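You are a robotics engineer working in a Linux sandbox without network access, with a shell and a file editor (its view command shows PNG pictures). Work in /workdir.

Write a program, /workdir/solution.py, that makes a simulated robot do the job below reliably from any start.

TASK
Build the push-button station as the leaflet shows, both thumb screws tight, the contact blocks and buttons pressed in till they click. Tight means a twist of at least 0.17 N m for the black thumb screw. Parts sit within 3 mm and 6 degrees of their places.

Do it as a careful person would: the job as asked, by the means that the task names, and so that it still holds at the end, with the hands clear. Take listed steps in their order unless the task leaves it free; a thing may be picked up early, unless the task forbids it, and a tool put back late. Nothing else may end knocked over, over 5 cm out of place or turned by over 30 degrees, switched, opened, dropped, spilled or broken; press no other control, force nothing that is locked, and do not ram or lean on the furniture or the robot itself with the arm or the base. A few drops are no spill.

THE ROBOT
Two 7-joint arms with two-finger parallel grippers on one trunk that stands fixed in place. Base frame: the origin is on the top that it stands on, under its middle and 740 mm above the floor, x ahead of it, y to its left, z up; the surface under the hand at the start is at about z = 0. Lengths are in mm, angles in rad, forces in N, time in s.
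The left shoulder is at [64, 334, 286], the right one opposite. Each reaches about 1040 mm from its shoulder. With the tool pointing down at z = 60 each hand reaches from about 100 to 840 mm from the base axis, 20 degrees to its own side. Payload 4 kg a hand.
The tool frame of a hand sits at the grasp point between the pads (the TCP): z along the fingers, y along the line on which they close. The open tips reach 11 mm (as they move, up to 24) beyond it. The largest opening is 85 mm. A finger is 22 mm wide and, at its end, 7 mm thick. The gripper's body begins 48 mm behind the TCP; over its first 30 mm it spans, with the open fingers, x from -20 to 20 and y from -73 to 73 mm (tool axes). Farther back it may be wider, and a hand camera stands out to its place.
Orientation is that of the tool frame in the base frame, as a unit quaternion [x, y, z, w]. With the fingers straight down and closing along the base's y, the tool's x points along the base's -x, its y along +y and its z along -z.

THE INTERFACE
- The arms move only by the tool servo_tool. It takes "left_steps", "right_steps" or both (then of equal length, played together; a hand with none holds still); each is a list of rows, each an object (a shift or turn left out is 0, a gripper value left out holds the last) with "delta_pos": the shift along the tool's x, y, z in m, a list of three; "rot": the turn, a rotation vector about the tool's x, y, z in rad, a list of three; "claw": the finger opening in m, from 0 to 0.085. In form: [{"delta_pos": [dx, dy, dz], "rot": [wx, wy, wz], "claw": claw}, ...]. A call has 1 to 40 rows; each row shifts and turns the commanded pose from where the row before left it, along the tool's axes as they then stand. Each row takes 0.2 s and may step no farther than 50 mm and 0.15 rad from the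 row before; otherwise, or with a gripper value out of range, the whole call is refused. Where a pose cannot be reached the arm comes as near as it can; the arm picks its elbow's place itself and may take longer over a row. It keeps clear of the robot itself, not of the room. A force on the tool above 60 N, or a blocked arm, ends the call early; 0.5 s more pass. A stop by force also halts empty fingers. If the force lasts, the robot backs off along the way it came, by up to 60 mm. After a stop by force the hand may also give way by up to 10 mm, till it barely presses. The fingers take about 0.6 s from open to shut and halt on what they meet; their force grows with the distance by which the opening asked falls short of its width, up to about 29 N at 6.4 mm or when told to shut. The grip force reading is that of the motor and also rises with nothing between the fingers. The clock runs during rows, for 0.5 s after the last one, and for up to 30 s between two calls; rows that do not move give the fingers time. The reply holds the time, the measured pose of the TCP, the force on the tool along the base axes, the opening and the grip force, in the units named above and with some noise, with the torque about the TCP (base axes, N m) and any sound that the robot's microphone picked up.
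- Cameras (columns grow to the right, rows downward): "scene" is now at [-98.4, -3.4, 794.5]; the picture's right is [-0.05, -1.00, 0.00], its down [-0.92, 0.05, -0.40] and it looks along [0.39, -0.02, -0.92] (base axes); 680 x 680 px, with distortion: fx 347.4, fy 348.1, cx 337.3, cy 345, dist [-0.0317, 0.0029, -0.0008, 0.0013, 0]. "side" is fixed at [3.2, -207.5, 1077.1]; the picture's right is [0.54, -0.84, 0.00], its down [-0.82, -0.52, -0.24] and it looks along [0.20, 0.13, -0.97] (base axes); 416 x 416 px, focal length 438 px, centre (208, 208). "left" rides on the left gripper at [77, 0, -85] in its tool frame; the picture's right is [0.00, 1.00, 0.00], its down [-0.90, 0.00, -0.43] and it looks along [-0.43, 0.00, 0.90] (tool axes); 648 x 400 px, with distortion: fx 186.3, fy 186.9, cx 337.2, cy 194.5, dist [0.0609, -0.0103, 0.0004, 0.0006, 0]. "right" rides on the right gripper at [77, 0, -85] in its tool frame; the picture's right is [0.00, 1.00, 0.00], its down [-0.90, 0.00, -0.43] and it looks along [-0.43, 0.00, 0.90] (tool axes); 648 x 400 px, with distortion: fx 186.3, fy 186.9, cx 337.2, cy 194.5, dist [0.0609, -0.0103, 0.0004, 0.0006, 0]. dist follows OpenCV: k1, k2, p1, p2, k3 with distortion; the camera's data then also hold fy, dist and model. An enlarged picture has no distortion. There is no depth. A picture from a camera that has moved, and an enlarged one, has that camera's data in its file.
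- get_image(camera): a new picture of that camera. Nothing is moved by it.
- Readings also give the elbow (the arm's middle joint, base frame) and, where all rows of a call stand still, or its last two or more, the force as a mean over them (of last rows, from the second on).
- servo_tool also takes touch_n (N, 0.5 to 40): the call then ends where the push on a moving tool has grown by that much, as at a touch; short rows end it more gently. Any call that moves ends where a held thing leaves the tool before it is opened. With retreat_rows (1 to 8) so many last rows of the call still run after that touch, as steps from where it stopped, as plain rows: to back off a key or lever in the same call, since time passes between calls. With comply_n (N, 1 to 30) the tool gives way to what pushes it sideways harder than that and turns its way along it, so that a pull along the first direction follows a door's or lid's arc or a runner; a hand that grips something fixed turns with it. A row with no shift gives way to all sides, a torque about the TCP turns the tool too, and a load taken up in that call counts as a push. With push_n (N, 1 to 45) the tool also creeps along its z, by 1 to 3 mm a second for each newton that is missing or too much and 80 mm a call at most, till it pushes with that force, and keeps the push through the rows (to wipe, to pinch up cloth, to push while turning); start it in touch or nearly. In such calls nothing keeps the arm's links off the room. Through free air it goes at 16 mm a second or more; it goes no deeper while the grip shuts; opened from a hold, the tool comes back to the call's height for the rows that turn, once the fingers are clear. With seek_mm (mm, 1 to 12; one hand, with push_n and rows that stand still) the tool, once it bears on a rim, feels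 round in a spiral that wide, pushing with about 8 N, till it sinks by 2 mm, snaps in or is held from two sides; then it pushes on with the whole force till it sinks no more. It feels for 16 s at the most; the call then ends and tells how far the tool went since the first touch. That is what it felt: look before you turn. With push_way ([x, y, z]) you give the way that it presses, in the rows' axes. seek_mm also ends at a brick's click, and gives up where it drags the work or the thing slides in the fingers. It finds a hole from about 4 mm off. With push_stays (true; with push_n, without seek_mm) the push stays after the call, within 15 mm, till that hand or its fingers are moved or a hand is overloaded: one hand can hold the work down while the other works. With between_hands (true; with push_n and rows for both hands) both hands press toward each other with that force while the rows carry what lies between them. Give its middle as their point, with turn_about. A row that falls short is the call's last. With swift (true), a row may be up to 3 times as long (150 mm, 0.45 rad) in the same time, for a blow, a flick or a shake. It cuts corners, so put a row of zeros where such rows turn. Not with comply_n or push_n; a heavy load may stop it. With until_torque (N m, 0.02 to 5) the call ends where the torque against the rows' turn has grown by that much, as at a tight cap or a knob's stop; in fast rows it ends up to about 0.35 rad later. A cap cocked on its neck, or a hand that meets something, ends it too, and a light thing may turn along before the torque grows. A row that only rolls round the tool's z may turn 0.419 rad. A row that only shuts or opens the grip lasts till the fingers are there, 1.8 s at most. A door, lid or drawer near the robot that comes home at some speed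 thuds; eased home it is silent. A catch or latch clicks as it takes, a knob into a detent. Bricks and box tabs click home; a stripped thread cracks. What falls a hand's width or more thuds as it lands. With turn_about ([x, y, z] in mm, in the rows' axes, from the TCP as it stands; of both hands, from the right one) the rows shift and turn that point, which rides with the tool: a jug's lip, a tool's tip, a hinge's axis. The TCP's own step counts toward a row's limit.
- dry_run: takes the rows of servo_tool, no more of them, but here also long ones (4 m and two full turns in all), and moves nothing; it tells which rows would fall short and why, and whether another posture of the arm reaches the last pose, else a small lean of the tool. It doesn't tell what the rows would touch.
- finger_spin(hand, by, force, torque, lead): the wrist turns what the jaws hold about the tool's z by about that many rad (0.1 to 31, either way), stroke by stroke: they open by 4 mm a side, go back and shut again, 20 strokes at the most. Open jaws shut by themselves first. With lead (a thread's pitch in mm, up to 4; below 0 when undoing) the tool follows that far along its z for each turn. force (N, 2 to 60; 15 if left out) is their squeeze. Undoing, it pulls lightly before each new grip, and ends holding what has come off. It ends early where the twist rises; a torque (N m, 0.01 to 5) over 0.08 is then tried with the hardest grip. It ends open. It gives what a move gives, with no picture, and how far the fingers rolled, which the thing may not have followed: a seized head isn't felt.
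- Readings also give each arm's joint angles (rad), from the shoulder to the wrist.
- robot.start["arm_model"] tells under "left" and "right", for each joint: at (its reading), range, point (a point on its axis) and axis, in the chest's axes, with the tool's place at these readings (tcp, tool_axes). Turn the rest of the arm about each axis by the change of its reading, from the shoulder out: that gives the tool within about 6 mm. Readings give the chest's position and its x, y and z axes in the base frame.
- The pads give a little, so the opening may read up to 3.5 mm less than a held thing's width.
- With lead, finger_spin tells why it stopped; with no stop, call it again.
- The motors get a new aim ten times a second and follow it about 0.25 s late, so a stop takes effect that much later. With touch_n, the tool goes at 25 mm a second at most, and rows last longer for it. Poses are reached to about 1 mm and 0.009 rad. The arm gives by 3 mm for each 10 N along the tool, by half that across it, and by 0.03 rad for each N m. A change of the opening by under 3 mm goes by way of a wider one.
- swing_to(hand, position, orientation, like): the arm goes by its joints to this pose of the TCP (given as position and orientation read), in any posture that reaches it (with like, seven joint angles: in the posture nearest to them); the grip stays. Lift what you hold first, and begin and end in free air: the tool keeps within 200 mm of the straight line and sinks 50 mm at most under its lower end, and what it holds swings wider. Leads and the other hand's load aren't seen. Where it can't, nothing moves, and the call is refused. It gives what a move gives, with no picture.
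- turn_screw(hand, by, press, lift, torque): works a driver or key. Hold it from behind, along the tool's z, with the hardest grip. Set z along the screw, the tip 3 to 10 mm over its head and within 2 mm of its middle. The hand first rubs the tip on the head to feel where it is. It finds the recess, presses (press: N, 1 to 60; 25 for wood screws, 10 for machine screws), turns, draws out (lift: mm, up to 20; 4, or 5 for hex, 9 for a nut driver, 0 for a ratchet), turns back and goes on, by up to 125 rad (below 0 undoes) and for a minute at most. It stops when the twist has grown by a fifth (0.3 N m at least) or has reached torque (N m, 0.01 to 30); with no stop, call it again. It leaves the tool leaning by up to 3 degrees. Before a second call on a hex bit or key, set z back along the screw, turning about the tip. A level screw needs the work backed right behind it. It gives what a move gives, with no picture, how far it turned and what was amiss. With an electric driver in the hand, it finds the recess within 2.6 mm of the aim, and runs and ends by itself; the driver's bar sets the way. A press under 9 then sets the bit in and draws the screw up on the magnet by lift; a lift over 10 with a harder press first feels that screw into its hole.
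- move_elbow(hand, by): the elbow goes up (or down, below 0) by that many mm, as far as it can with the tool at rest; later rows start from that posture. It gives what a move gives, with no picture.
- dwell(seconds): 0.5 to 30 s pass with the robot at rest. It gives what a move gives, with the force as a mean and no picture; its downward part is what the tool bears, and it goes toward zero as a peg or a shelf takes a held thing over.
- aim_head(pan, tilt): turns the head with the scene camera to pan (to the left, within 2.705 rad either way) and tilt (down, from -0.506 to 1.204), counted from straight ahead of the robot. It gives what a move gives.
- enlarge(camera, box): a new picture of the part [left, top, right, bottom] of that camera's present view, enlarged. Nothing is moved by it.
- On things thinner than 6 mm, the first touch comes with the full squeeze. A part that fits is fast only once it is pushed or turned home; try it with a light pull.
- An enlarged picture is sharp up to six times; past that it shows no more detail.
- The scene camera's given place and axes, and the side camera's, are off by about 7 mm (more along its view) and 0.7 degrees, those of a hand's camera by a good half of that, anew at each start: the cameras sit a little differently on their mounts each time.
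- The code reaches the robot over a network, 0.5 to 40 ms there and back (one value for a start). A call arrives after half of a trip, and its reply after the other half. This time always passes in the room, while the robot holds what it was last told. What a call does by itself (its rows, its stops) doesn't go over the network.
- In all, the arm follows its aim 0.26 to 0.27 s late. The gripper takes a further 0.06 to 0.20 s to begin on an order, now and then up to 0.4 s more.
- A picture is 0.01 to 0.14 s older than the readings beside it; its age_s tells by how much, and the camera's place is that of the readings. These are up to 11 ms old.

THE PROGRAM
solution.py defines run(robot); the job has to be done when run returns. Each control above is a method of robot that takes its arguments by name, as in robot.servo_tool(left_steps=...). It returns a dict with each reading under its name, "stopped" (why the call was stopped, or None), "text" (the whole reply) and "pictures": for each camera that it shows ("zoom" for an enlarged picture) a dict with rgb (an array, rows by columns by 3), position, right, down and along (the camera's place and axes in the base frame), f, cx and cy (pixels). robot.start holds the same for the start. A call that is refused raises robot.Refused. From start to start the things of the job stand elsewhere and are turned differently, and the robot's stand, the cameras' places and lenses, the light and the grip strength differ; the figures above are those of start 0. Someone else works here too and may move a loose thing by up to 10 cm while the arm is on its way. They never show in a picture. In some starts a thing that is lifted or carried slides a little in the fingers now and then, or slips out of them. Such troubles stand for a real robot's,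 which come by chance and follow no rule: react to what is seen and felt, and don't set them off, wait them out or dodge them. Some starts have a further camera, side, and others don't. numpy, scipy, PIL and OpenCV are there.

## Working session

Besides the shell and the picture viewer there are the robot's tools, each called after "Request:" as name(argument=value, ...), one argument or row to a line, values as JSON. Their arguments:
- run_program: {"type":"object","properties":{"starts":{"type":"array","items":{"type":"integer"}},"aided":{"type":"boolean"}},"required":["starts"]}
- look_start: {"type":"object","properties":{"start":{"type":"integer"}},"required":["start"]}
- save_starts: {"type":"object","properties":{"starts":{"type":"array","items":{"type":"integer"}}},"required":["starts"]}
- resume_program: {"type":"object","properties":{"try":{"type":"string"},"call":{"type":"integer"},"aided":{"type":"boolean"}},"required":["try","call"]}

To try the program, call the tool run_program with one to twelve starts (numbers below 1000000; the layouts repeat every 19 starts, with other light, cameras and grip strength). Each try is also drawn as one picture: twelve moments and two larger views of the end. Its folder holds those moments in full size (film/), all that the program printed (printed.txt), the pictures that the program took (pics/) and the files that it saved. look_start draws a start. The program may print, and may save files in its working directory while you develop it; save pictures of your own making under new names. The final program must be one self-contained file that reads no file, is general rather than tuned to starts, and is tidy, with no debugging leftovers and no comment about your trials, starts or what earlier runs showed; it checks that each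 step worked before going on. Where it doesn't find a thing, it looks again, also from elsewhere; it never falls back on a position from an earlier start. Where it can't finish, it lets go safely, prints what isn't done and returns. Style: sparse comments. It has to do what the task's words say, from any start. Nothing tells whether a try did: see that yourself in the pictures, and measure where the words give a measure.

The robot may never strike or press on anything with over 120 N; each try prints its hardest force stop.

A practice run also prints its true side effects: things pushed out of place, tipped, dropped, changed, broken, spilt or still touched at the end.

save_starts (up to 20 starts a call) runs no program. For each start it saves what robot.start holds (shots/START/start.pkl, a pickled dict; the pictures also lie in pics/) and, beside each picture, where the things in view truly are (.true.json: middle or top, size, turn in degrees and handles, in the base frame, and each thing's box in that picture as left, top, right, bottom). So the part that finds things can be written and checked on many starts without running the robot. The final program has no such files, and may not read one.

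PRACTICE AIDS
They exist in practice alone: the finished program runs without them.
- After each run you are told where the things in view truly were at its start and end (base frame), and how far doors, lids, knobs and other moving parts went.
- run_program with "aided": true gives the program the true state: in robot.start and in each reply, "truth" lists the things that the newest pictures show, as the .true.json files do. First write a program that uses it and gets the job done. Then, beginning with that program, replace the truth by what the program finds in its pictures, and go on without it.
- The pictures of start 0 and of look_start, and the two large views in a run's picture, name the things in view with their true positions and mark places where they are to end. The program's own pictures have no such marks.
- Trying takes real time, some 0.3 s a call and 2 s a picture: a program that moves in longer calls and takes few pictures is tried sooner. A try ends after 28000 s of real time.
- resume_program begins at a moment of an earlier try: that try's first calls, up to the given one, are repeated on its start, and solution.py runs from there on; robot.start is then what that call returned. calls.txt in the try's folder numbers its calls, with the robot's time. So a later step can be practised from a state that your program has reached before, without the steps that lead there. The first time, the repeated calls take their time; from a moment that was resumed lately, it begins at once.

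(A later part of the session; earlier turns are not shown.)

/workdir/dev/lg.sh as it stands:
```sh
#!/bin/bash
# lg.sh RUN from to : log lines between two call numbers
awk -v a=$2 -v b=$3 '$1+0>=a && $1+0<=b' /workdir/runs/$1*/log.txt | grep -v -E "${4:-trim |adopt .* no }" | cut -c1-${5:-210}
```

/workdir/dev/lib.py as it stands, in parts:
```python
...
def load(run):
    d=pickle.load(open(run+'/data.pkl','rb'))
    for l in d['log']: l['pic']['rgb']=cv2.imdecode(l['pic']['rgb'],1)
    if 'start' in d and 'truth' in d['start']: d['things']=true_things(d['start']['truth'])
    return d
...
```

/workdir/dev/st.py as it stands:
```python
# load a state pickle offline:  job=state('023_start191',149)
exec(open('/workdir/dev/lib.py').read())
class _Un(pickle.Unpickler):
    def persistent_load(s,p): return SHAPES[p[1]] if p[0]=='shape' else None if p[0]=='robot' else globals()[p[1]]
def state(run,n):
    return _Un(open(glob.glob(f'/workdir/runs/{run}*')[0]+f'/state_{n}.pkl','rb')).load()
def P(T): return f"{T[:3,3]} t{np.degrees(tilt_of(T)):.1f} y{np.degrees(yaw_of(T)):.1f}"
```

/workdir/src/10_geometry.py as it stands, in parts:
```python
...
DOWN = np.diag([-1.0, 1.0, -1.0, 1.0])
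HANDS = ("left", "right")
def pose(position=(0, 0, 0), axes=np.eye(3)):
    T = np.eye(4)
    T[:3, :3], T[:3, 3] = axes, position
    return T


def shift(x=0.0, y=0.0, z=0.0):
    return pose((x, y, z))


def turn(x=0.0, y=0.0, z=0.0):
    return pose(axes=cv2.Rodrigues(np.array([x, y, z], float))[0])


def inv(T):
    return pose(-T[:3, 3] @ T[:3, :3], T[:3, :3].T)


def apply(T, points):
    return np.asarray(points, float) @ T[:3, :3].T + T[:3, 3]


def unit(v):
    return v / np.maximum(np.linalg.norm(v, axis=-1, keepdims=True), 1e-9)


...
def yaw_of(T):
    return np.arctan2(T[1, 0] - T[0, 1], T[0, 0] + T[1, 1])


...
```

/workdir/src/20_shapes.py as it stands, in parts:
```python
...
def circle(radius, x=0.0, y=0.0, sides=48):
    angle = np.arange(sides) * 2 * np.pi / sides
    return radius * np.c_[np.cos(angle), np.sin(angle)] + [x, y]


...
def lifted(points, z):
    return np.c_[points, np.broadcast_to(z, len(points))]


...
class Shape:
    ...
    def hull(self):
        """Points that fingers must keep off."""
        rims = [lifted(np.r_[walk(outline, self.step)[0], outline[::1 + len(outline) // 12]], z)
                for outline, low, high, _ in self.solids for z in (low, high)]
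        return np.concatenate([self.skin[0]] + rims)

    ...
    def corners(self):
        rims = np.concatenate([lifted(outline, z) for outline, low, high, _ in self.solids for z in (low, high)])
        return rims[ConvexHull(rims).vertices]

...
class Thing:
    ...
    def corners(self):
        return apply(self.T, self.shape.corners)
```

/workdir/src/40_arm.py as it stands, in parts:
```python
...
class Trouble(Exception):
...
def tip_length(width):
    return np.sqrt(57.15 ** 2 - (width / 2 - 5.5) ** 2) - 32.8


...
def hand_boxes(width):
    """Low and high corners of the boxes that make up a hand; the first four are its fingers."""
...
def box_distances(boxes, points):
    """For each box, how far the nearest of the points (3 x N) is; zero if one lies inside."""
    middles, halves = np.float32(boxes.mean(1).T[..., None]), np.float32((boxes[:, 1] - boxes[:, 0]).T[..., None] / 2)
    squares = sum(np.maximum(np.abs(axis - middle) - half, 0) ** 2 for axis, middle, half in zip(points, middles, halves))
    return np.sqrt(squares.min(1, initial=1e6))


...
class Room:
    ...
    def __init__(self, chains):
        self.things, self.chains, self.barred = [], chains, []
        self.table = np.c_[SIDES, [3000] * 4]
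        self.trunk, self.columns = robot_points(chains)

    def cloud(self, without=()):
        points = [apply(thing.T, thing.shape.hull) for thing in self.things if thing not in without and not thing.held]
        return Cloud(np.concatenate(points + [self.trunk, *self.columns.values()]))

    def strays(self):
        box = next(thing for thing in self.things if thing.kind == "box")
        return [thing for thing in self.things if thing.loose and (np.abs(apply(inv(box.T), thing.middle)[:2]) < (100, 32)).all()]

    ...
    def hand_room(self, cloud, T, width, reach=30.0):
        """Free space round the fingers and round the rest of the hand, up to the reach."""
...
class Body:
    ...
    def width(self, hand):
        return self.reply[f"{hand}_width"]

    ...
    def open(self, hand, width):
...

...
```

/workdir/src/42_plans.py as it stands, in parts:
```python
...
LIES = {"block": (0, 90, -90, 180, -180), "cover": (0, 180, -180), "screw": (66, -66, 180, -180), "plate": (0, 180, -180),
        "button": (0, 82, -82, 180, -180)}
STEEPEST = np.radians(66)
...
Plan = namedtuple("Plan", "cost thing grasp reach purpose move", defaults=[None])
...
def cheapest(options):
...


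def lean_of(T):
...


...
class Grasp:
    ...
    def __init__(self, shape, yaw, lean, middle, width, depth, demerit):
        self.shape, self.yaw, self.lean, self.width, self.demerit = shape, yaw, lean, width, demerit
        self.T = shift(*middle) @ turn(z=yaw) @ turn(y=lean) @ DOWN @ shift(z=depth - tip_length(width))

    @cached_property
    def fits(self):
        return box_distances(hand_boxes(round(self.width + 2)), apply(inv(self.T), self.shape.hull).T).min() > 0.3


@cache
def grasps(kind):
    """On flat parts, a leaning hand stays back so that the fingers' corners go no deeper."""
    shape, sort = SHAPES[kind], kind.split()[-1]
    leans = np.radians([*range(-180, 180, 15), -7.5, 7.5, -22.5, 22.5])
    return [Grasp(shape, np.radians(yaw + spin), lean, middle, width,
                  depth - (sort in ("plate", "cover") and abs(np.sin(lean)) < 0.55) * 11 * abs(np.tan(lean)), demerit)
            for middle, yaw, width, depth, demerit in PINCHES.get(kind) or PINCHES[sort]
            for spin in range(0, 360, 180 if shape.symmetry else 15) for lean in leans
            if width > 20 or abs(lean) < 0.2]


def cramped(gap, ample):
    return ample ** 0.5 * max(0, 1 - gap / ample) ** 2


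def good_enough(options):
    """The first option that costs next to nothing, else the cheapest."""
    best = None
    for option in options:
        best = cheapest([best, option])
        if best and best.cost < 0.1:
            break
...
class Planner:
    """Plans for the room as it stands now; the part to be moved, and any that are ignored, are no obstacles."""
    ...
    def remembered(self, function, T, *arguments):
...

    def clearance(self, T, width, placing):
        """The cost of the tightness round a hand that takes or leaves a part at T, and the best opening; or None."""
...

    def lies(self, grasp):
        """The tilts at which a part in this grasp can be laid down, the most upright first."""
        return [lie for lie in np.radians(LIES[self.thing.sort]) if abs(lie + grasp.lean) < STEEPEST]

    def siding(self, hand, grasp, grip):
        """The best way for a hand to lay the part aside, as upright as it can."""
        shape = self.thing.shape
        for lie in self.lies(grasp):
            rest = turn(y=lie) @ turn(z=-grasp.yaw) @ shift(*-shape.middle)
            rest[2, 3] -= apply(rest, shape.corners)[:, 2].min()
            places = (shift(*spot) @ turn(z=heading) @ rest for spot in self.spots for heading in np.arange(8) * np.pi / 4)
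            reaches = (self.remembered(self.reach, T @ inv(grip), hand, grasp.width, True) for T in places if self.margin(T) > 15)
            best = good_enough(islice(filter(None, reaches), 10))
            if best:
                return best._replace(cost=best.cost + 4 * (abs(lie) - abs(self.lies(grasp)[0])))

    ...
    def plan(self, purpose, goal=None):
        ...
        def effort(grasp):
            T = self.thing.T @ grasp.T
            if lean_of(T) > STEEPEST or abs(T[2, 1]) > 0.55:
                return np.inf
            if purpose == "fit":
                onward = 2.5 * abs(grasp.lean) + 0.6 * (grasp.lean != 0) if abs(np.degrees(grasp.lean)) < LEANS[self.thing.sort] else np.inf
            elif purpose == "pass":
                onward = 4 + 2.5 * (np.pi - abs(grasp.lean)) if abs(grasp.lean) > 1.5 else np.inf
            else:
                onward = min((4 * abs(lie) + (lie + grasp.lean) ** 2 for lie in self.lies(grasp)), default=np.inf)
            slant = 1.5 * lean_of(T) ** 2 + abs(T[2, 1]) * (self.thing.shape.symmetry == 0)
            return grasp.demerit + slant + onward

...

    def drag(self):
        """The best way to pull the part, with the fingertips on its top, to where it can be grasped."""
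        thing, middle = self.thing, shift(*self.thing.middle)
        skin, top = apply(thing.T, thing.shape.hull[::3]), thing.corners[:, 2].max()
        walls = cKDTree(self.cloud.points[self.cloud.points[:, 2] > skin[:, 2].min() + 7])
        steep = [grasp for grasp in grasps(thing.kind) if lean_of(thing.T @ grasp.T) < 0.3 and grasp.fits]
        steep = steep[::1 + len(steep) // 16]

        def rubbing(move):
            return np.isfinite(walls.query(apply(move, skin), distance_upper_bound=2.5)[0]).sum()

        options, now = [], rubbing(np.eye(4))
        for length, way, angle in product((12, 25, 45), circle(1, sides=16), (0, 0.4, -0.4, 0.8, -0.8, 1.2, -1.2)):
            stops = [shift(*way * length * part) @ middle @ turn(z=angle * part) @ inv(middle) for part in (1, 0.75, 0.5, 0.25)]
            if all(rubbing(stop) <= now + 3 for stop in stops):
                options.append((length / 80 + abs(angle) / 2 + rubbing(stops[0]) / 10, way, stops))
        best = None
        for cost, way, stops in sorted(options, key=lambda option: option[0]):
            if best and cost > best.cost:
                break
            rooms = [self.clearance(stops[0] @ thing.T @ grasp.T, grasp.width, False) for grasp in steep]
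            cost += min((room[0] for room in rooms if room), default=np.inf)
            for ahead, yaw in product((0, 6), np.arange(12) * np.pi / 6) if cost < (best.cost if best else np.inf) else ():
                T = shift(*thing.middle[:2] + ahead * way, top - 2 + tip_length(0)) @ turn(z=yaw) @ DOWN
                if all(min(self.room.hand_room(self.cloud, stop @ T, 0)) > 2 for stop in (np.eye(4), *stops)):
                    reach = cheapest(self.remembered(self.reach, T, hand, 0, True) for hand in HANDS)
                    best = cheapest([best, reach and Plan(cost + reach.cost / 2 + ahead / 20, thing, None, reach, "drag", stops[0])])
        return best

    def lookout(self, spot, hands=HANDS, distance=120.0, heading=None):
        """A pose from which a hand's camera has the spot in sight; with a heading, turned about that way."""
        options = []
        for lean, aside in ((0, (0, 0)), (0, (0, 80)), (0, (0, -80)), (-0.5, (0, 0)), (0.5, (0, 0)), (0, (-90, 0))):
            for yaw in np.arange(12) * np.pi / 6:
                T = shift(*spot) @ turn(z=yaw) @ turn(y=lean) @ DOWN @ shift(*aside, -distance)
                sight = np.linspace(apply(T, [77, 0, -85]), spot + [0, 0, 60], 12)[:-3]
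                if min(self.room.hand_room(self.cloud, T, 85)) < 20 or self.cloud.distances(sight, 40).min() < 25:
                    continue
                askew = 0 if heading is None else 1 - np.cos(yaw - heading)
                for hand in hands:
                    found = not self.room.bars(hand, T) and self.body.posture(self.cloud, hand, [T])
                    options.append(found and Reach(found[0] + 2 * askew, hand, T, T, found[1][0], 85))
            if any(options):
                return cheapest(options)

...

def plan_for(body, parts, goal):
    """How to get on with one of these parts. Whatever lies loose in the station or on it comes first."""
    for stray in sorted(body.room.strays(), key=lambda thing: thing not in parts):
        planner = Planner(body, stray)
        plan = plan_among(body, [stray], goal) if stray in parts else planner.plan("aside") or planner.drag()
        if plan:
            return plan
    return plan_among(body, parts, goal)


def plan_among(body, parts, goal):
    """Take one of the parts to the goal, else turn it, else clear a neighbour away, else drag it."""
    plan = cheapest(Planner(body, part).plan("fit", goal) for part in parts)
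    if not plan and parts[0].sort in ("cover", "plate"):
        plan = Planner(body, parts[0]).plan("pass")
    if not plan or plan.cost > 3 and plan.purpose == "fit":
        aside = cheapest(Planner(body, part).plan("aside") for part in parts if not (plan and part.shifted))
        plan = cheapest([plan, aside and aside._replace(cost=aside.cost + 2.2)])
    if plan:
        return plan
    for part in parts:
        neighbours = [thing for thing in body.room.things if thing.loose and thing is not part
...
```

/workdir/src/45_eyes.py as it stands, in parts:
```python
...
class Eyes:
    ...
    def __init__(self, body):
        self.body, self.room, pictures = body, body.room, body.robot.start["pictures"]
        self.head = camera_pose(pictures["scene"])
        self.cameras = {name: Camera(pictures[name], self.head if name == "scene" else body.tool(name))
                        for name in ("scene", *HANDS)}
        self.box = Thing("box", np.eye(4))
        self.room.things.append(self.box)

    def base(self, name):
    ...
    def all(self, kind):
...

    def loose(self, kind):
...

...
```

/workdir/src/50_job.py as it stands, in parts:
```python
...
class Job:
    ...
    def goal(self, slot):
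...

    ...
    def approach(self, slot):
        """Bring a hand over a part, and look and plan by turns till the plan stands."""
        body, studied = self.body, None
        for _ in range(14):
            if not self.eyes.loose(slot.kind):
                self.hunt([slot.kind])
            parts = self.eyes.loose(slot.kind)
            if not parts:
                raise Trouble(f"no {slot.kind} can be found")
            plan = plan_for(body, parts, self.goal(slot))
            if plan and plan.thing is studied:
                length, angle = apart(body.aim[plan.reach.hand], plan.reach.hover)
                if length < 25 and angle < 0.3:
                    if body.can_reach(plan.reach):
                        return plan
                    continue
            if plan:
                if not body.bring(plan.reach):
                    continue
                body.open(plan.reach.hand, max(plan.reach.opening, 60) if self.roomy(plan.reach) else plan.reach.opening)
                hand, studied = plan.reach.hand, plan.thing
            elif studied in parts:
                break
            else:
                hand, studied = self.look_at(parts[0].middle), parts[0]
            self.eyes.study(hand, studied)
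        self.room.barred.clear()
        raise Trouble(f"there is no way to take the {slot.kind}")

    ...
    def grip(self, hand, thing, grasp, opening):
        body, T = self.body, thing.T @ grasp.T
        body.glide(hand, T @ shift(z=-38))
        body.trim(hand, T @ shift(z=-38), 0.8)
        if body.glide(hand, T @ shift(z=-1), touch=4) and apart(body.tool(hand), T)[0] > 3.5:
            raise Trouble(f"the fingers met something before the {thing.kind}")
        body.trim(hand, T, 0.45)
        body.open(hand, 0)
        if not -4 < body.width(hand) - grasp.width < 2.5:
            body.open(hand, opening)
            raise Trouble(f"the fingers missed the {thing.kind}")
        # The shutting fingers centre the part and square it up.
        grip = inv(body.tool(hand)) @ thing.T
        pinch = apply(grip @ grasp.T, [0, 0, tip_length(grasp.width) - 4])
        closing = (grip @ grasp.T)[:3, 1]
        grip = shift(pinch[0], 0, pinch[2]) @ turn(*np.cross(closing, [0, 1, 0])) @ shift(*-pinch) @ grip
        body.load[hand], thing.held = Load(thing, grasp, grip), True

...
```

```bash
cd /workdir && cat src/20_shapes.py | sed -n 1,279p
```

```text
# ---------------------------------------------------------------- shapes

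SIGHTS = sphere_points(160)
PAINTS = ("own", "black", "pale", "yellow", "wood")


def rectangle(width, depth, x=0.0, y=0.0):
    return np.array([[-1, -1], [1, -1], [1, 1], [-1, 1]]) * [width / 2, depth / 2] + [x, y]


def circle(radius, x=0.0, y=0.0, sides=48):
    angle = np.arange(sides) * 2 * np.pi / sides
    return radius * np.c_[np.cos(angle), np.sin(angle)] + [x, y]


def walk(outline, step, trim=0.0):
    """Evenly spaced points on a closed outline and the directions there, sparing the corners."""
    sides = np.roll(outline, -1, 0) - outline
    lengths = np.linalg.norm(sides, axis=1)
    starts = np.r_[0, np.cumsum(lengths)]
    count = max(int(starts[-1] / step), 12)
    s = (np.arange(count) + 0.5) * starts[-1] / count
    i = np.searchsorted(starts, s) - 1
    keep = (np.minimum(s - starts[i], starts[i + 1] - s) >= trim) | (len(outline) > 12)
    along = unit(sides[i])
    return (outline[i] + along * (s - starts[i])[:, None])[keep], along[keep]


def lifted(points, z):
    return np.c_[points, np.broadcast_to(z, len(points))]


def prism_planes(outline, low, high):
    outline = outline[::3] if len(outline) > 16 else outline
    normals = unit(np.roll(outline, -1, 0) - outline) @ [[0, -1], [1, 0]]
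    planes = np.r_[np.c_[lifted(normals, 0), (normals * outline).sum(1)], [[0, 0, 1, high], [0, 0, -1, -low]]]
    return planes[np.minimum(np.arange(18), len(planes) - 1)]


def hidden(planes, eye, points, slack=0.25):
    """Which points lie behind or in one of these convex solids, as seen from the eye."""
    room = planes[..., 3] - slack - planes[..., :3] @ eye
    rate = ((points - eye) @ planes[..., :3].reshape(-1, 3).T).reshape(len(points), *room.shape)
    t = room / np.where(np.abs(rate) < 1e-9, 1e-9, rate)
    enter = np.where(rate <= -1e-9, t, 0).max(2)
    leave = np.where(rate > -1e-9, t, 1).min(2)
    return (enter < np.minimum(leave, 1)).any(1)


class Shape:
    """Painted convex solids with the edges that a camera sees on them."""

    def __init__(self, step, fine=1.0, symmetry=1):
        self.step, self.fine, self.symmetry = step, fine, symmetry
        self.solids, self.lines, self.drums, self.holes = [], [], [], []

    def edge(self, outline, z, trim=1.0):
        points, along = walk(outline, self.fine, trim)
        self.lines.append(np.c_[lifted(points, z), lifted(along, 0)])
        return self

    def hole(self, outline, z):
        self.holes.append(outline.astype(np.float32))
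        return self.edge(outline, z)

    def prism(self, outline, low, high, paint, edges="top bottom sides", trim=1.0):
        self.solids.append((outline, low, high, paint))
        for name, z in (("top", high), ("bottom", low)):
            if name in edges:
                self.edge(outline, z, trim)
        if "sides" in edges:
            for corner, z in product(outline, np.arange(low + 1, high - 0.5, self.fine)):
                self.lines.append(np.array([[*corner, z, 0, 0, 1]]))
        return self

    def drum(self, radius, low, high, paint, edges="top bottom sides", x=0.0, y=0.0):
        if "sides" in edges:
            self.drums.append((radius, np.arange(low + 0.7, high - 0.5, self.fine), np.array([x, y])))
        return self.prism(circle(radius, x, y), low, high, paint, edges.replace("sides", ""))

    @cached_property
    def planes(self):
        return np.array([prism_planes(*solid[:3]) for solid in self.solids])

    @cached_property
    def skin(self):
        """Surface points, their normals and their paints."""
        rows, paints = [], []
        for outline, low, high, paint in self.solids:
            rim, along = walk(outline, self.step)
            count = max(round((high - low) / self.step), 1)
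            faces = [np.c_[lifted(rim, z), lifted(along @ [[0, -1], [1, 0]], 0)]
                     for z in low + (np.arange(count) + 0.5) * (high - low) / count]
            spans = [np.linspace(a, b, 2 * max(round((b - a) / self.step), 1) + 1)[1::2]
                     for a, b in zip(outline.min(0), outline.max(0))]
            flat = np.array([p for p in product(*spans) if cv2.pointPolygonTest(outline.astype(np.float32), p, False) > 0
                             and all(cv2.pointPolygonTest(hole, p, False) < 0 for hole in self.holes)]).reshape(-1, 2)
            faces += [np.c_[lifted(flat, z), np.tile([0, 0, up], (len(flat), 1))] for z, up in ((high, 1), (low, -1))]
            rows += faces
            paints += [paint] * sum(map(len, faces))
        rows = np.concatenate(rows)
        outside = ((rows[:, :3] + 0.3 * rows[:, 3:]) @ self.planes[..., :3].transpose(0, 2, 1)
                   - self.planes[:, None, :, 3]).max(2).min(0) > 0
        return rows[outside, :3], rows[outside, 3:], np.array(paints)[outside]

    @cached_property
    def hull(self):
        """Points that fingers must keep off."""
        rims = [lifted(np.r_[walk(outline, self.step)[0], outline[::1 + len(outline) // 12]], z)
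                for outline, low, high, _ in self.solids for z in (low, high)]
        return np.concatenate([self.skin[0]] + rims)

    @cached_property
    def middle(self):
        return (self.hull.min(0) + self.hull.max(0)) / 2

    @cached_property
    def radius(self):
        return np.linalg.norm(self.hull - self.middle, axis=1).max()

    @cached_property
    def aspects(self):
        """For each of SIGHTS: a sample of the visible skin with its paints and area, and of the edges with their length."""
        def sample(weights):
            return np.searchsorted(np.cumsum(weights), (np.arange(72) + 0.5) / 72 * weights.sum()) % len(weights)

        points, normals, paints = (a[self.skin[2] != ""] for a in self.skin)
        some, found = np.sort(np.random.default_rng(0).permutation(len(points))[:300]), []
        for way in SIGHTS:
            areas = np.maximum(normals[some] @ way, 0) * self.step ** 2 * len(points) / len(some)
            areas[areas > 0] *= ~hidden(self.planes, way * 2000, points[some[areas > 0]])
            rows = self.edges(way * 2000, 2)
            lengths = np.sqrt(np.maximum(1 - (rows[:, 3:] @ way) ** 2, 0)) * 2 * self.fine
            skin, rows = some[sample(areas)], rows[sample(lengths)]
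            found.append((points[skin] - self.middle, [PAINTS.index(p) for p in paints[skin]], areas.sum(),
                          rows[:, :3] - self.middle, rows[:, 3:], lengths.sum()))
        return [np.array(a, int if i == 1 else np.float32) for i, a in enumerate(zip(*found))]

    @cached_property
    def corners(self):
        rims = np.concatenate([lifted(outline, z) for outline, low, high, _ in self.solids for z in (low, high)])
        return rims[ConvexHull(rims).vertices]

    @cached_property
    def creases(self):
        return np.concatenate(self.lines)

    def edges(self, eye, every=1):
        """Edge points and directions that are in sight from the eye, with the outlines of round parts."""
        rows = [self.creases]
        for radius, levels, centre in self.drums:
            off = eye[:2] - centre
            if np.hypot(*off) > 1.05 * radius:
                for angle in np.arctan2(off[1], off[0]) + np.array([-1, 1]) * np.arccos(radius / np.hypot(*off)):
                    xy = centre + radius * np.array([np.cos(angle), np.sin(angle)])
                    rows.append(np.array([[*xy, z, 0, 0, 1] for z in levels]))
        rows = np.concatenate(rows)[::every]
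        return rows[~hidden(self.planes, eye, rows[:, :3])]


SEATS, SEAT_Y, SCREW_X = (-48.0, 0.0, 48.0), -5.0, 87.0
BOX_FLOOR, BOX_TOP, BOARD_TOP = 8.0, 50.0, 10.0
COVER_LIP, COVER_TOP = 4.0, 12.0
PLATE_HOLE, PLATE_TOP, PLATE_REST = -6.6, 5.0, 16.8
STEM, SHANK = 20.0, 14.0
LEAFLET_LEAN = turn(x=np.radians(63))


def box_shape():
    shape = Shape(3, 2.5).prism(rectangle(219.4, 103.2), 0, 4.2, "", "top", 4)
    for wall in (rectangle(153, 2.8, 0, -27.6), rectangle(153, 2.8, 0, 27.6),
                 rectangle(21.7, 58, -87.15), rectangle(21.7, 58, 87.15),
                 np.array([[-76.3, -26.2], [-66.3, -26.2], [-76.3, -16.2]])):
        shape.prism(wall, 4, BOX_TOP, "yellow", "")
    shape.prism(rectangle(152.6, 52.4), 4, BOX_FLOOR, "yellow", "").edge(rectangle(195.5, 57.8), BOX_TOP, 5)
    shape.edge(np.array([[-66.3, -26.2], [76.3, -26.2], [76.3, 26.2], [-76.3, 26.2], [-76.3, -16.2]]), BOX_TOP)
    for x in (-SCREW_X, SCREW_X):
        shape.edge(circle(2.8, x), BOX_TOP)
    for x in SEATS:
        shape.edge(rectangle(28.4, 40.5, x, SEAT_Y), 13)
    return shape


def cover_shape():
    shape = Shape(3, 2).prism(rectangle(195.8, 57.8), COVER_LIP, 11.4, "pale", "top", 5)
    shape.edge(rectangle(195.8, 57.8), COVER_LIP, 5)
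    for side in (-1, 1):
        shape.prism(rectangle(151.4, 2.2, 0, 24.5 * side), 0, COVER_LIP, "pale", "")
        shape.prism(rectangle(2.2, 46.8, 74.6 * side), 0, COVER_LIP, "pale", "")
    for x, y in ((75.7, 25.6), (73.5, 23.4)):
        shape.edge(np.array([[9 - x, -y], [x, -y], [x, y], [-x, y], [-x, 9 - y]]), 0)
    shape.edge(np.array([[-95, -26], [-79, -26], [-95, -14.6]]), COVER_TOP)
    for x in (-SCREW_X, SCREW_X):
        shape.edge(circle(3.1, x), COVER_TOP).edge(circle(3.1, x), COVER_LIP)
    for x in SEATS:
        shape.hole(circle(11.6, x, SEAT_Y), COVER_TOP).edge(circle(11.6, x, SEAT_Y), COVER_LIP)
        shape.edge(rectangle(37.6, 48.7, x, 1.5), COVER_TOP + 2, 2)
    return shape


def block_shape():
    shape = Shape(2.5, symmetry=2).prism(rectangle(21.9, 33.9), 0, 12.2, "black", "bottom sides")
    shape.prism(rectangle(21.8, 33.8), 12.2, 27.9, "own").prism(rectangle(9, 9), 27.9, 33.3, "pale", "top")
    return shape.drum(2.85, 27.9, 29.5, "pale", "top", y=11.5).drum(2.85, 27.9, 29.5, "pale", "top", y=-11.5)


def screw_shape():
    shape = Shape(2, symmetry=0).drum(2.3, 0, SHANK, "", "bottom sides").drum(5.4, SHANK, 20, "", "bottom sides")
    return shape.drum(11.25, 20, 32, "black")


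def plate_shape():
    shape = Shape(2.5).prism(rectangle(35.8, 46.8), 0, PLATE_TOP, "own").hole(circle(11.7, 0, PLATE_HOLE), PLATE_TOP)
    shape.prism(rectangle(35.8, 11.8, 0, 17.5), PLATE_TOP, 9.7, "own", "top sides")
    return shape.prism(rectangle(33.1, 9.7, 0, 17.5), 9.7, 9.8, "pale", "top")


def button_shape(mushroom):
    shape = Shape(2.5, symmetry=0).drum(11, 0.4, STEM, "black").drum(15, STEM, 31.2, "").drum(13.9, 31.2, 33, "", "top")
    if mushroom:
        return shape.drum(11, 33, 36.5, "own", "sides").drum(17.4, 36.5, 45.7, "own").drum(14.4, 45.7, 48.8, "own", "top")
    return shape.drum(11.8, 33, 34, "own", "top")


def contact_board_shape():
    shape = Shape(4, 5).prism(rectangle(230, 200), 0, BOARD_TOP, "wood", "top", 4)
    for y in (-76, -20):
        shape.drum(8, BOARD_TOP, 25, "wood", "top", -82.2, y).edge(circle(3.6, -82.2, y), 25)
    return shape


def button_board_shape():
    shape = Shape(4, 5).prism(rectangle(210, 200), 0, BOARD_TOP, "wood", "top", 4)
    for x in (-68, 0, 68):
        shape.drum(17, BOARD_TOP, 31, "wood", "top", x, 45).edge(circle(13, x, 45), 31)
        shape.prism(rectangle(34, 30, x, -53.5), BOARD_TOP, PLATE_REST - 0.5, "", "")
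    return shape


def leaflet_shape():
    return Shape(10, 8).prism(rectangle(420, 297, 0, 148.5), -3, 0, "own", "top", 8)


COLOURS = ("green", "red", "blue")
SHAPES = {"box": box_shape(), "cover": cover_shape(), "screw": screw_shape(), "leaflet": leaflet_shape(),
          "contact board": contact_board_shape(), "button board": button_board_shape(), "red button": button_shape(True),
          **dict.fromkeys(("green button", "blue button"), button_shape(False)),
          **dict.fromkeys(("green block", "red block"), block_shape()),
          **dict.fromkeys(("green plate", "red plate", "blue plate"), plate_shape())}

# The ways in which each sort of part can lie, the upright one first.
RESTS = {sort: [turn(x=np.radians(x)) @ turn(y=np.radians(y)) for x, y in ways] for sort, ways in {
    "block": ((0, 0), (0, 90), (90, 0), (180, 0)), "screw": ((0, 0), (66, 0), (90, 0), (180, 0)),
    "button": ((0, 0), (86, 0), (180, 0)), "plate": ((0, 0), (-90, 0), (0, 90), (0, -90), (188, 0)),
    "cover": ((0, 0), (180, 0))}.items()}


class Thing:
    def __init__(self, kind, T):
        self.kind, self.T = kind, T
        self.fitted = self.held = self.shifted = False
        self.shape, self.sort = SHAPES[kind], kind.split()[-1]
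        if self.shape.symmetry == 0:
            level = np.cross([0, 0, 1], T[:3, 2]) if abs(T[2, 2]) < 0.99 else np.cross([0, 1, 0], T[:3, 2])
            self.T = pose(T[:3, 3], np.c_[unit(level), np.cross(T[:3, 2], unit(level)), T[:3, 2]])

    @property
    def loose(self):
        return self.sort in RESTS and not self.fitted and not self.held

    @property
    def middle(self):
        return apply(self.T, self.shape.middle)

    @property
    def corners(self):
        return apply(self.T, self.shape.corners)
```

```bash
cd /workdir && ls runs/025_start207 | head -20; cat dev/vw.py; dev/lg.sh 025_start207 100 200 'trim' 200 | head -50
```

```text
calls.txt
film
film.png
log.txt
pics
printed.txt
solution.py
state_0.pkl
state_100.pkl
state_138.pkl
state_173.pkl
state_203.pkl
state_234.pkl
state_36.pkl
views.pkl
# usage: vw.py RUN v1 v2 ... [-s scale] [-c cols] [-r raw] [-a all things]
import sys
exec(open('/workdir/dev/lib.py').read())
class Cam: pass
def views(run):
    import glob
    run=glob.glob(f'/workdir/runs/{run}*')[0]
    return pickle.load(open(run+'/views.pkl','rb'))
def mkview(d):
    c=Cam();c.mount=d['mount'];c.table=d['table']
    rgb=np.ascontiguousarray(cv2.imdecode(d['jpg'],1)[...,::-1])
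    return View(dict(rgb=rgb,f=d['f'],cx=d['centre'][0],cy=d['centre'][1]),c,d['base'],d['width'])
def things_of(d):
    out=[]
    for k,T,f,h in d['things']:
        t=Thing(k,T);t.fitted,t.held=f,h;out.append(t)
    return out
if __name__=='__main__':
    a=sys.argv[1:];opt={'-s':1.0,'-c':2}
    for o in list(opt):
        if o in a: i=a.index(o);opt[o]=float(a[i+1]);del a[i:i+2]
    raw='-r' in a;al='-a' in a;a=[x for x in a if x not in('-r','-a')]
    D=views(a[0]);ims=[];labs=[]
    for n in a[1:]:
        r=raw or n.endswith('r');n=n.rstrip('r');d=D['views'][int(n)];v=mkview(d)
        items=[] if r else [(SHAPES[k],T) for k,T in d.get('show',[])]
        if al and not r: items+=[(SHAPES[k],T) for k,T,f,h in d['things'] if not h and v.inside(v.pixels(T[:3,3]),-100)]
        ims.append(overlay(v,items,1));labs.append(f"v{n} {d['name']} {d['by']}")
    montage('/workdir/dev/out.png',ims,int(opt['-c']),opt['-s'],labs)
 100    230 adopt right v48 TAKEN blue button [ 139.9 -455.1   17.2] t0 s0.85 c371 sc1059
 100    230 scan right v47 [ 190. -430.    0.] gone [] missing []
 100    230 == end left green block part False done False real 298
 100    230 == begin left green block try 3
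 100    230 PLAN green block left cost 1.6/0.0 w21.9+22 lean 0 slant 0 fit at [ 123.5 -170.    16.7] 1.0s
 104    246 scan left v49 [ 123.5 -170.    16.7] gone [] missing []
 105    246 refresh v50 True green block [ 122.7 -169.1   16.7] t0 s0.97 c761 sc1613 moved [-0.8  0.8  0. ]
 106    246 refresh v51 True red block [ 122.6 -239.3   16.7] t0 s0.91 c1068 sc1945 moved [-1.2  1.   0. ]
 106    246 PLAN green block left cost 0.7/0.0 w21.9+22 lean 0 slant 0 fit at [ 122.7 -169.1   16.7] 0.8s
 107    246 == take 
 111    251 confirm v52 True s0.91 moved [0.3 0.1 0.1]
 123    264 in_hand v53 True change [-0.2 -0.1  0.3] [ 0.3  0.1 -0. ] vs nominal [-0.5 -0.1 -0. ] [ 0.3  0.2 -0. ] ['0.92/506', '0.93/505'] w 22.1
 123    264 == deliver  left green block
 126    266 said servo_tool stopped in row 2 (left hand): the held thing left the tool; the commanded pose is now the measured one
 126    267 TROUBLE the left hand was stopped: stopped in row 2 (left hand): the held thing left the tool; the commanded pose is now the measured one [0.0, 85.1]
 126    267 == recover
 128    268 == hunt 
 131    274 adopt scene v55 no cover [481.3  12.6  25.9] t165 s0.54 c6032 sc4782
 132    274 adopt scene v56 TAKEN green block [ 280.  -151.9   25.2] t91 s0.73 c1043 sc1064
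 132    274 scan scene v54 [320.   0.   0.] gone [] missing []
 134    274 adopt scene v58 no cover [486.7  18.6  11.5] t9 s0.46 c7149 sc4177
 134    274 scan scene v57 [320. 330.   0.] gone [] missing []
 135    274 scan scene v59 [ 320. -330.    0.] gone [] missing []
 135    274 == review
 138    286 station v60 wide True [-0.07  0.05 -0.37] [0.98] [0.98]
 138    286 == begin left green block try 4
 138    286 PLAN green block right cost 3.1/0.0 w21.9+22 lean 0 slant 0 aside at [214.4 302.3  16.6] 3.0s
 142    303 scan right v61 [214.4 302.3  16.6] gone [] missing []
 143    303 refresh v62 True green block [216.8 301.9  16.6] t0 s0.97 c689 sc1597 moved [ 2.4 -0.4 -0. ]
 144    303 refresh v63 True cover [369.4 239.2  23.3] t170 s0.51 c759 sc977 moved [-0.9  2.6 13.1]
 144    303 PLAN green block right cost 2.2/0.0 w21.9+22 lean 0 slant 0 aside at [216.8 301.9  16.6] 3.4s
 145    303 == take 
 149    310 confirm v64 True s0.93 moved [ 0.  -0.2  0. ]
 160    322 in_hand v65 True change [0.8 0.4 0.2] [ 0.5  0.1 -0.4] vs nominal [-0.6  0.4  0.3] [ 0.5  0.1 -0.4] ['0.95/510', '0.95/513'] w 21.9
 160    322 == lay_aside 
 165    334 scan right v66 [ 500.  -425.9   41.4] gone [] missing []
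 168    338 touch left 5.7 [-353.6 -183.4   -0.3] t0.1 y-144.0 F [ 0.1 -0.4  0.7]
 172    342 scan right v67 [ 500.2 -425.1   16.4] gone [] missing []
 173    342 refresh v68 True green block [ 499.9 -425.1   16.7] t0 s0.96 c785 sc1717 moved [-0.3  0.1  0.3]
 173    342 == end left green block part False done False real 430
 173    342 == begin left green block try 5
 173    342 PLAN green block right cost 2.2/0.0 w21.9+22 lean 0 slant 0 aside at [ 499.9 -425.1   16.7] 3.2s
 176    347 scan right v69 [ 499.9 -425.1   16.7] gone [] missing []
 177    347 refresh v70 True green block [ 499.7 -425.1   16.7] t0 s0.97 c784 sc1708 moved [-0.1 -0.1 -0. ]
 177    347 PLAN green block right cost 2.2/0.0 w21.9+22 lean 0 slant 0 aside at [ 499.7 -425.1   16.7] 2.4s
 178    347 == take 
 182    353 confirm v71 True s0.96 moved [ 0.5 -0.1  0.1]
 192    364 in_hand v72 True change [-0.   0.4  0.2] [ 0.  -0.9 -0.5] vs nominal [0.4 0.4 0.6] [ 0.  -0.9 -0.5] ['0.96/610', '0.97/623'] w 22.2
 192    364 == lay_aside 
 195    367 scan right v73 [ 500.9 -424.7   41.7] gone [] missing []
```

```bash
cd /workdir && python dev/vw.py 025_start207 60r 60 56r 56 -a -s 0.9
```

```text
(no output)
```

View /workdir/dev/out.png

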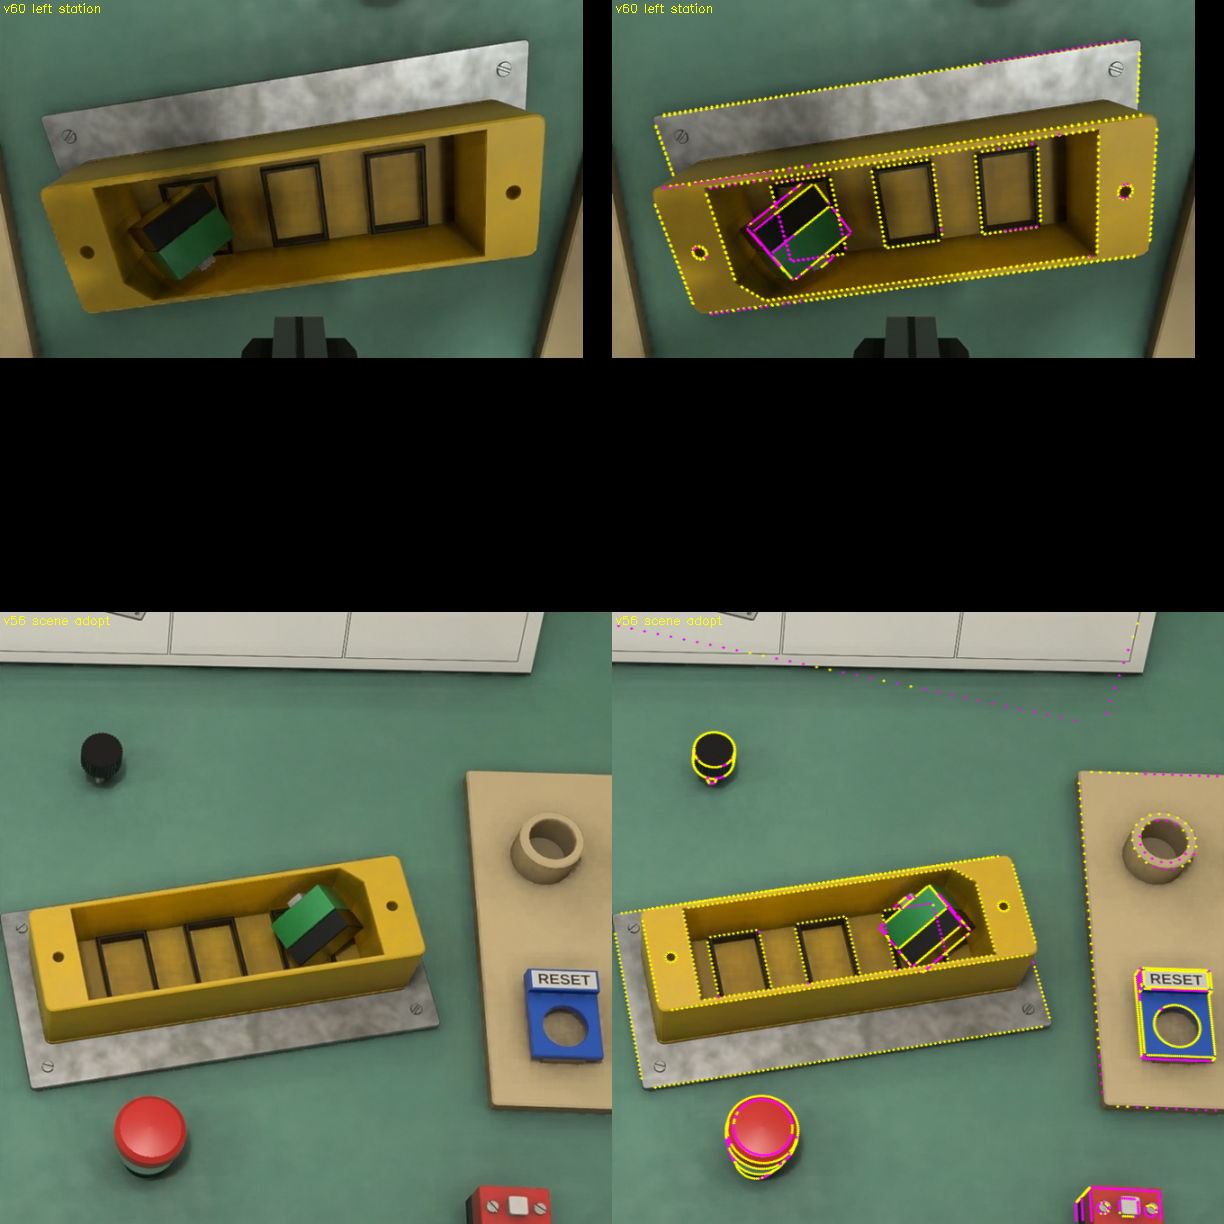

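```bash
cd /workdir && cat > dev/t5b.py <<'EOF'
exec(open('/workdir/dev/st.py').read())
job=state('025_start207',138);b=job.body;B=inv(job.eyes.box.T)
thing=b.room.strays()[0];self=Planner(b,thing)
print(apply(B,thing.middle),(B@thing.T)[:3,:3])
middle=shift(*thing.middle)
skin, top = apply(thing.T, thing.shape.hull[::3]), thing.corners[:, 2].max()
walls = cKDTree(self.cloud.points[self.cloud.points[:, 2] > skin[:, 2].min() + 7])
steep = [grasp for grasp in grasps(thing.kind) if lean_of(thing.T @ grasp.T) < 0.3 and grasp.fits]
print(len(steep),[(g.width,np.degrees(g.lean)) for g in steep])
def rubbing(move): return np.isfinite(walls.query(apply(move, skin), distance_upper_bound=2.5)[0]).sum()
now=rubbing(np.eye(4));print('now',now,top,skin[:,2].min())
n=0
for length, way, angle in product((12, 25, 45), circle(1, sides=16), (0, 0.4, -0.4, 0.8, -0.8, 1.2, -1.2)):
    stops = [shift(*way * length * part) @ middle @ turn(z=angle * part) @ inv(middle) for part in (1, 0.75, 0.5, 0.25)]
    if all(rubbing(stop) <= now + 3 for stop in stops):
        g=[self.room.hand_room(self.cloud,stops[0]@thing.T@gr.T,gr.width+6) for gr in steep]
        print(length,(B[:2,:2]@way),angle,np.max(g,0),[self.clearance(stops[0] @ thing.T @ grasp.T, grasp.width, False) for grasp in steep if self.clearance(stops[0] @ thing.T @ grasp.T, grasp.width, False)])
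for yaw in np.arange(12)*np.pi/6:
    T = shift(*thing.middle[:2], top - 2 + tip_length(0)) @ turn(z=yaw) @ DOWN
    print(self.room.hand_room(self.cloud,T,0))
EOF
python dev/t5b.py
```

```text
[-49.87  -7.66  25.17] [[-0.42  0.8   0.42]
 [-0.18  0.38 -0.91]
 [-0.89 -0.46 -0.02]]
0 []
now 17 43.03494161896464 8.07097844214612Traceback (most recent call last):
  File "/workdir/dev/t5b.py", line 17, in <module>
    print(length,(B[:2,:2]@way),angle,np.max(g,0),[self.clearance(stops[0] @ thing.T @ grasp.T, grasp.width, False) for grasp in steep if self.clearance(stops[0] @ thing.T @ grasp.T, grasp.width, False)])
                                      ~~~~~~^^^^^
    return _wrapreduction(a, np.maximum, 'max', axis, None, out,
                          keepdims=keepdims, initial=initial, where=where)
    return ufunc.reduce(obj, axis, dtype, out, **passkwargs)
           ~~~~~~~~~~~~^^^^^^^^^^^^^^^^^^^^^^^^^^^^^^^^^^^^^
ValueError: zero-size array to reduction operation maximum which has no identity
```

```bash
cd /workdir && cp -r src src_bak2 && python - <<'EOF'
import re
p='src/42_plans.py';s=open(p).read()
s=s.replace('''        self.T = shift(*middle) @ turn(z=yaw) @ turn(y=lean) @ DOWN @ shift(z=depth - tip_length(width))

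    @cached_property
    def fits(self):
        return box_distances(hand_boxes(round(self.width + 2)), apply(inv(self.T), self.shape.hull).T).min() > 0.3
''','''        self.T = shift(*middle) @ turn(z=yaw) @ turn(y=lean) @ DOWN @ shift(z=depth - tip_length(width))
        self.least = width - 4

    @cached_property
    def fits(self):
        return box_distances(hand_boxes(round(self.width + 2)), apply(inv(self.T), self.shape.hull).T).min() > 0.3

    def lies(self, sort):
        """The tilts at which the part can be laid down, the most upright first."""
        return [lie for lie in np.radians(LIES[sort]) if abs(lie + self.lean) < STEEPEST]

    def rests(self, sort):
        return [(4 * (abs(lie) - abs(self.lies(sort)[0])), turn(y=lie) @ turn(z=-self.yaw)) for lie in self.lies(sort)]


class RoughGrasp:
    """A pinch from straight above across whatever a part shows. It may turn as the fingers shut."""

    def __init__(self, thing, yaw, aside, height):
        frame = shift(*thing.middle + [0, 0, height]) @ turn(z=yaw) @ shift(aside)
        x, y, z = apply(inv(frame) @ thing.T, thing.shape.hull).T
        span = y[(np.abs(x) < 13) & (z > -2)]
        self.width, self.least = np.ptp(span), 0.45 * np.ptp(span)
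        self.T = inv(thing.T) @ frame @ shift(0, (span.min() + span.max()) / 2, tip_length(self.width)) @ DOWN
        self.demerit = (height + 4) / 6 + abs(aside) / 8 + self.width / 20

    def rests(self, sort):
        return [(0, pose(axes=(DOWN @ inv(self.T))[:3, :3]))]
''')
s=s.replace('''    def lies(self, grasp):
        """The tilts at which a part in this grasp can be laid down, the most upright first."""
        return [lie for lie in np.radians(LIES[self.thing.sort]) if abs(lie + grasp.lean) < STEEPEST]

''','')
s=s.replace('''        for lie in self.lies(grasp):
            rest = turn(y=lie) @ turn(z=-grasp.yaw) @ shift(*-shape.middle)
''','''        for demerit, attitude in grasp.rests(self.thing.sort):
            rest = attitude @ shift(*-shape.middle)
''')
s=s.replace("best.cost + 4 * (abs(lie) - abs(self.lies(grasp)[0])))","best.cost + demerit)")
s=s.replace("for lie in self.lies(grasp)), default","for lie in grasp.lies(self.thing.sort)), default")
a=s.index('    def drag(self):');b=s.index('    def lookout(')
s=s[:a]+'''    @cached_property
    def rough_grasps(self):
        half = np.ptp(self.thing.corners[:, 2]) / 2
        options = (RoughGrasp(self.thing, *place) for place in product(
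            np.arange(18) * np.pi / 18 + self.room.box_yaw(), (0, -6, 6), {max(-4, 2 - half), 0, half / 4}))
        return sorted((grasp for grasp in options if grasp.width < 62), key=lambda grasp: grasp.demerit)

    def rough(self):
        """The best way to lay the part aside when there is no room for a proper grasp."""
        best = None
        for grasp, hand, spin in product(self.rough_grasps, HANDS, (0, np.pi)):
            if best and grasp.demerit > best.cost:
                break
            reach = self.reach(self.thing.T @ grasp.T @ turn(z=spin), hand, grasp.width)
            best = cheapest([best, reach and Plan(grasp.demerit + reach.cost, self.thing, grasp, reach, "aside")])
        return best

    def drag(self):
        """The best way to pull the part, with the fingertips on its top, to where it can be grasped."""
        thing = self.thing
        skin, top = apply(thing.T, thing.shape.hull[::3]), thing.corners[:, 2].max()
        walls = cKDTree(self.cloud.points[self.cloud.points[:, 2] > skin[:, 2].min() + 7])

        def rubbing(offset):
            return np.isfinite(walls.query(skin + offset, distance_upper_bound=2.0)[0]).sum()

        def tightness(offset):
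            rooms = (min(self.room.hand_room(self.cloud, shift(*offset) @ thing.T @ grasp.T, grasp.width + 6))
                     for grasp in self.rough_grasps if grasp.demerit < self.rough_grasps[0].demerit + 1.5)
            return 2 * cramped(max(rooms), 8)

        options, now = [], rubbing(np.zeros(3))
        for length, way in product((6, 12, 20, 30, 45), lifted(circle(1, sides=16), 0) @ turn(z=-self.room.box_yaw())[:3, :3]):
            if all(rubbing(way * length * part) <= now + 3 for part in (1, 0.75, 0.5, 0.25)):
                options.append((length / 40 + tightness(way * length), way * length))
        best = None
        for cost, offset in sorted(options, key=lambda option: option[0])[:6]:
            for ahead, yaw in product((0, 6), np.arange(12) * np.pi / 6 + self.room.box_yaw()):
                T = shift(*(thing.middle + ahead * unit(offset))[:2], top - 2 + tip_length(0)) @ turn(z=yaw) @ DOWN
                if all(min(self.room.hand_room(self.cloud, shift(*offset * part - [0, 0, 4]) @ T, 0)) > 1 for part in (0, 0.5, 1)):
                    reach = cheapest(self.remembered(self.reach, T, hand, 0, True) for hand in HANDS)
                    best = cheapest([best, reach and Plan(cost + reach.cost / 2 + ahead / 20, thing, None, reach, "drag", shift(*offset))])
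        return best

'''+s[b:]
a=s.index('def plan_for(')
s=s[:a]+'''def plan_for(body, parts, goal):
    """Take one of the parts to the goal, if there is one; else turn it, clear a neighbour away or pull it free."""
    plan = None
    if goal is not None:
        plan = cheapest(Planner(body, part).plan("fit", goal) for part in parts)
        if not plan and parts[0].sort in ("cover", "plate"):
            plan = Planner(body, parts[0]).plan("pass")
    if not plan or plan.cost > 3 and plan.purpose == "fit":
        aside = cheapest(Planner(body, part).plan("aside") for part in parts if not (plan and part.shifted))
        plan = cheapest([plan, aside and aside._replace(cost=aside.cost + 2.2)])
    if plan:
        return plan
    for part in parts:
        neighbours = [thing for thing in body.room.things if thing.loose and thing is not part
                      and np.linalg.norm(thing.middle - part.middle) < thing.shape.radius + part.shape.radius + 70]
        for neighbour in sorted(neighbours, key=lambda thing: np.linalg.norm(thing.middle - part.middle)):
            plan = Planner(body, part, [neighbour]).plan("aside") and Planner(body, neighbour).plan("aside")
            if plan:
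                return plan
    return cheapest(Planner(body, part).rough() for part in parts) or cheapest(Planner(body, part).drag() for part in parts)
'''
open(p,'w').write(s)
EOF
grep -n "turn(z=spin)" src/42_plans.py
```

```text
277:            reach = self.reach(self.thing.T @ grasp.T @ turn(z=spin), hand, grasp.width)
```

```bash
cd /workdir && python - <<'EOF'
p='src/42_plans.py';s=open(p).read()
s=s.replace('''            np.arange(18) * np.pi / 18 + self.room.box_yaw(), (0, -6, 6), {max(-4, 2 - half), 0, half / 4}))''','''            np.arange(36) * np.pi / 18 + yaw_of(self.room.box.T), (0, -6, 6), (max(-4, 2 - half), 0, half / 4)))''')
s=s.replace('''        for grasp, hand, spin in product(self.rough_grasps, HANDS, (0, np.pi)):''','''        for grasp, hand in product(self.rough_grasps, HANDS):''')
s=s.replace("self.thing.T @ grasp.T @ turn(z=spin), hand","self.thing.T @ grasp.T, hand")
s=s.replace('''        thing = self.thing
        skin, top''','''        thing, heading = self.thing, yaw_of(self.room.box.T)
        skin, top''')
s=s.replace("lifted(circle(1, sides=16), 0) @ turn(z=-self.room.box_yaw())[:3, :3]","apply(turn(z=heading), lifted(circle(1, sides=16), 0))")
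s=s.replace("np.arange(12) * np.pi / 6 + self.room.box_yaw()","np.arange(12) * np.pi / 6 + heading")
open(p,'w').write(s)
p='src/40_arm.py';s=open(p).read()
s=s.replace('''        self.things, self.chains, self.barred = [], chains, []
''','''        self.box = Thing("box", np.eye(4))
        self.things, self.chains, self.barred = [self.box], chains, []
''')
s=s.replace('''        box = next(thing for thing in self.things if thing.kind == "box")
        return [thing for thing in self.things if thing.loose and (np.abs(apply(inv(box.T), thing.middle)[:2]) < (100, 32)).all()]''','''        """The loose parts that lie in the box or on it."""
        return [thing for thing in self.things if thing.loose and (np.abs(apply(inv(self.box.T), thing.middle)[:2]) < (100, 32)).all()]''')
open(p,'w').write(s)
p='src/45_eyes.py';s=open(p).read()
s=s.replace('''        self.box = Thing("box", np.eye(4))
        self.room.things.append(self.box)
''','''        self.box = self.room.box
''')
open(p,'w').write(s)
p='src/50_job.py';s=open(p).read()
s=s.replace('''        """Bring a hand over a part, and look and plan by turns till the plan stands."""
''','''        """Bring a hand over a part, and look and plan by turns till the plan stands. What has fallen on the station comes first."""
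''')
s=s.replace('''            parts = self.eyes.loose(slot.kind)
            if not parts:
                raise Trouble(f"no {slot.kind} can be found")
            plan = plan_for(body, parts, self.goal(slot))
''','''            parts = self.room.strays()[:1] or self.eyes.loose(slot.kind)
            if not parts:
                raise Trouble(f"no {slot.kind} can be found")
            plan = plan_for(body, parts, self.goal(slot) if parts[0].kind == slot.kind else None)
''')
s=s.replace("if not -4 < body.width(hand) - grasp.width < 2.5:","if not grasp.least < body.width(hand) < grasp.width + 2.5:")
open(p,'w').write(s)
p='dev/st.py';s=open(p).read()
s=s.replace("    return _Un(open(glob.glob(f'/workdir/runs/{run}*')[0]+f'/state_{n}.pkl','rb')).load()","    j=_Un(open(glob.glob(f'/workdir/runs/{run}*')[0]+f'/state_{n}.pkl','rb')).load();j.room.box=j.eyes.box;return j")
open(p,'w').write(s)
EOF
cat > dev/t5.py <<'EOF'
exec(open('/workdir/dev/st.py').read())
job=state('025_start207',138);b=job.body;B=inv(job.eyes.box.T)
th=b.room.strays()[0]
for dx in (0,8,15,25):
    T0=th.T;th.T=job.eyes.box.T@shift(dx)@B@T0
    t=time.time();p=plan_for(b,[th],job.goal(job.slots[0]))
    print(dx,time.time()-t,p and (p.purpose,p.cost,p.reach.hand,P(B@p.reach.T@DOWN),apply(B,p.thing.middle),p.grasp and (p.grasp.width,p.reach.opening),p.move is not None and B[:3,:3]@p.move[:3,3]))
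    th.T=T0
EOF
python dev/t5.py
```

```text
0 9.56514048576355 ('drag', np.float64(0.75), 'left', '[-49.87  -7.66  65.12] t0.0 y90.0', array([-49.87,  -7.66,  25.17]), None, array([30., -0.,  0.]))
8 10.230644941329956 ('drag', np.float64(0.5), 'left', '[-41.87  -7.66  65.12] t0.0 y90.0', array([-41.87,  -7.66,  25.17]), None, array([20., -0.,  0.]))
15 1.843224287033081 ('aside', np.float64(5.29672129992454), 'left', '[-35.78  -7.66  51.52] t0.0 y90.0', array([-34.87,  -7.66,  25.17]), (np.float64(44.08740900137536), np.float64(50.08740900137536)), False)
25 0.9564745426177979 ('aside', np.float64(2.844682128440076), 'left', '[-26.04  -7.66  42.42] t0.0 y90.0', array([-24.87,  -7.66,  25.17]), (np.float64(48.154789329466865), np.float64(57.154789329466865)), False)
```

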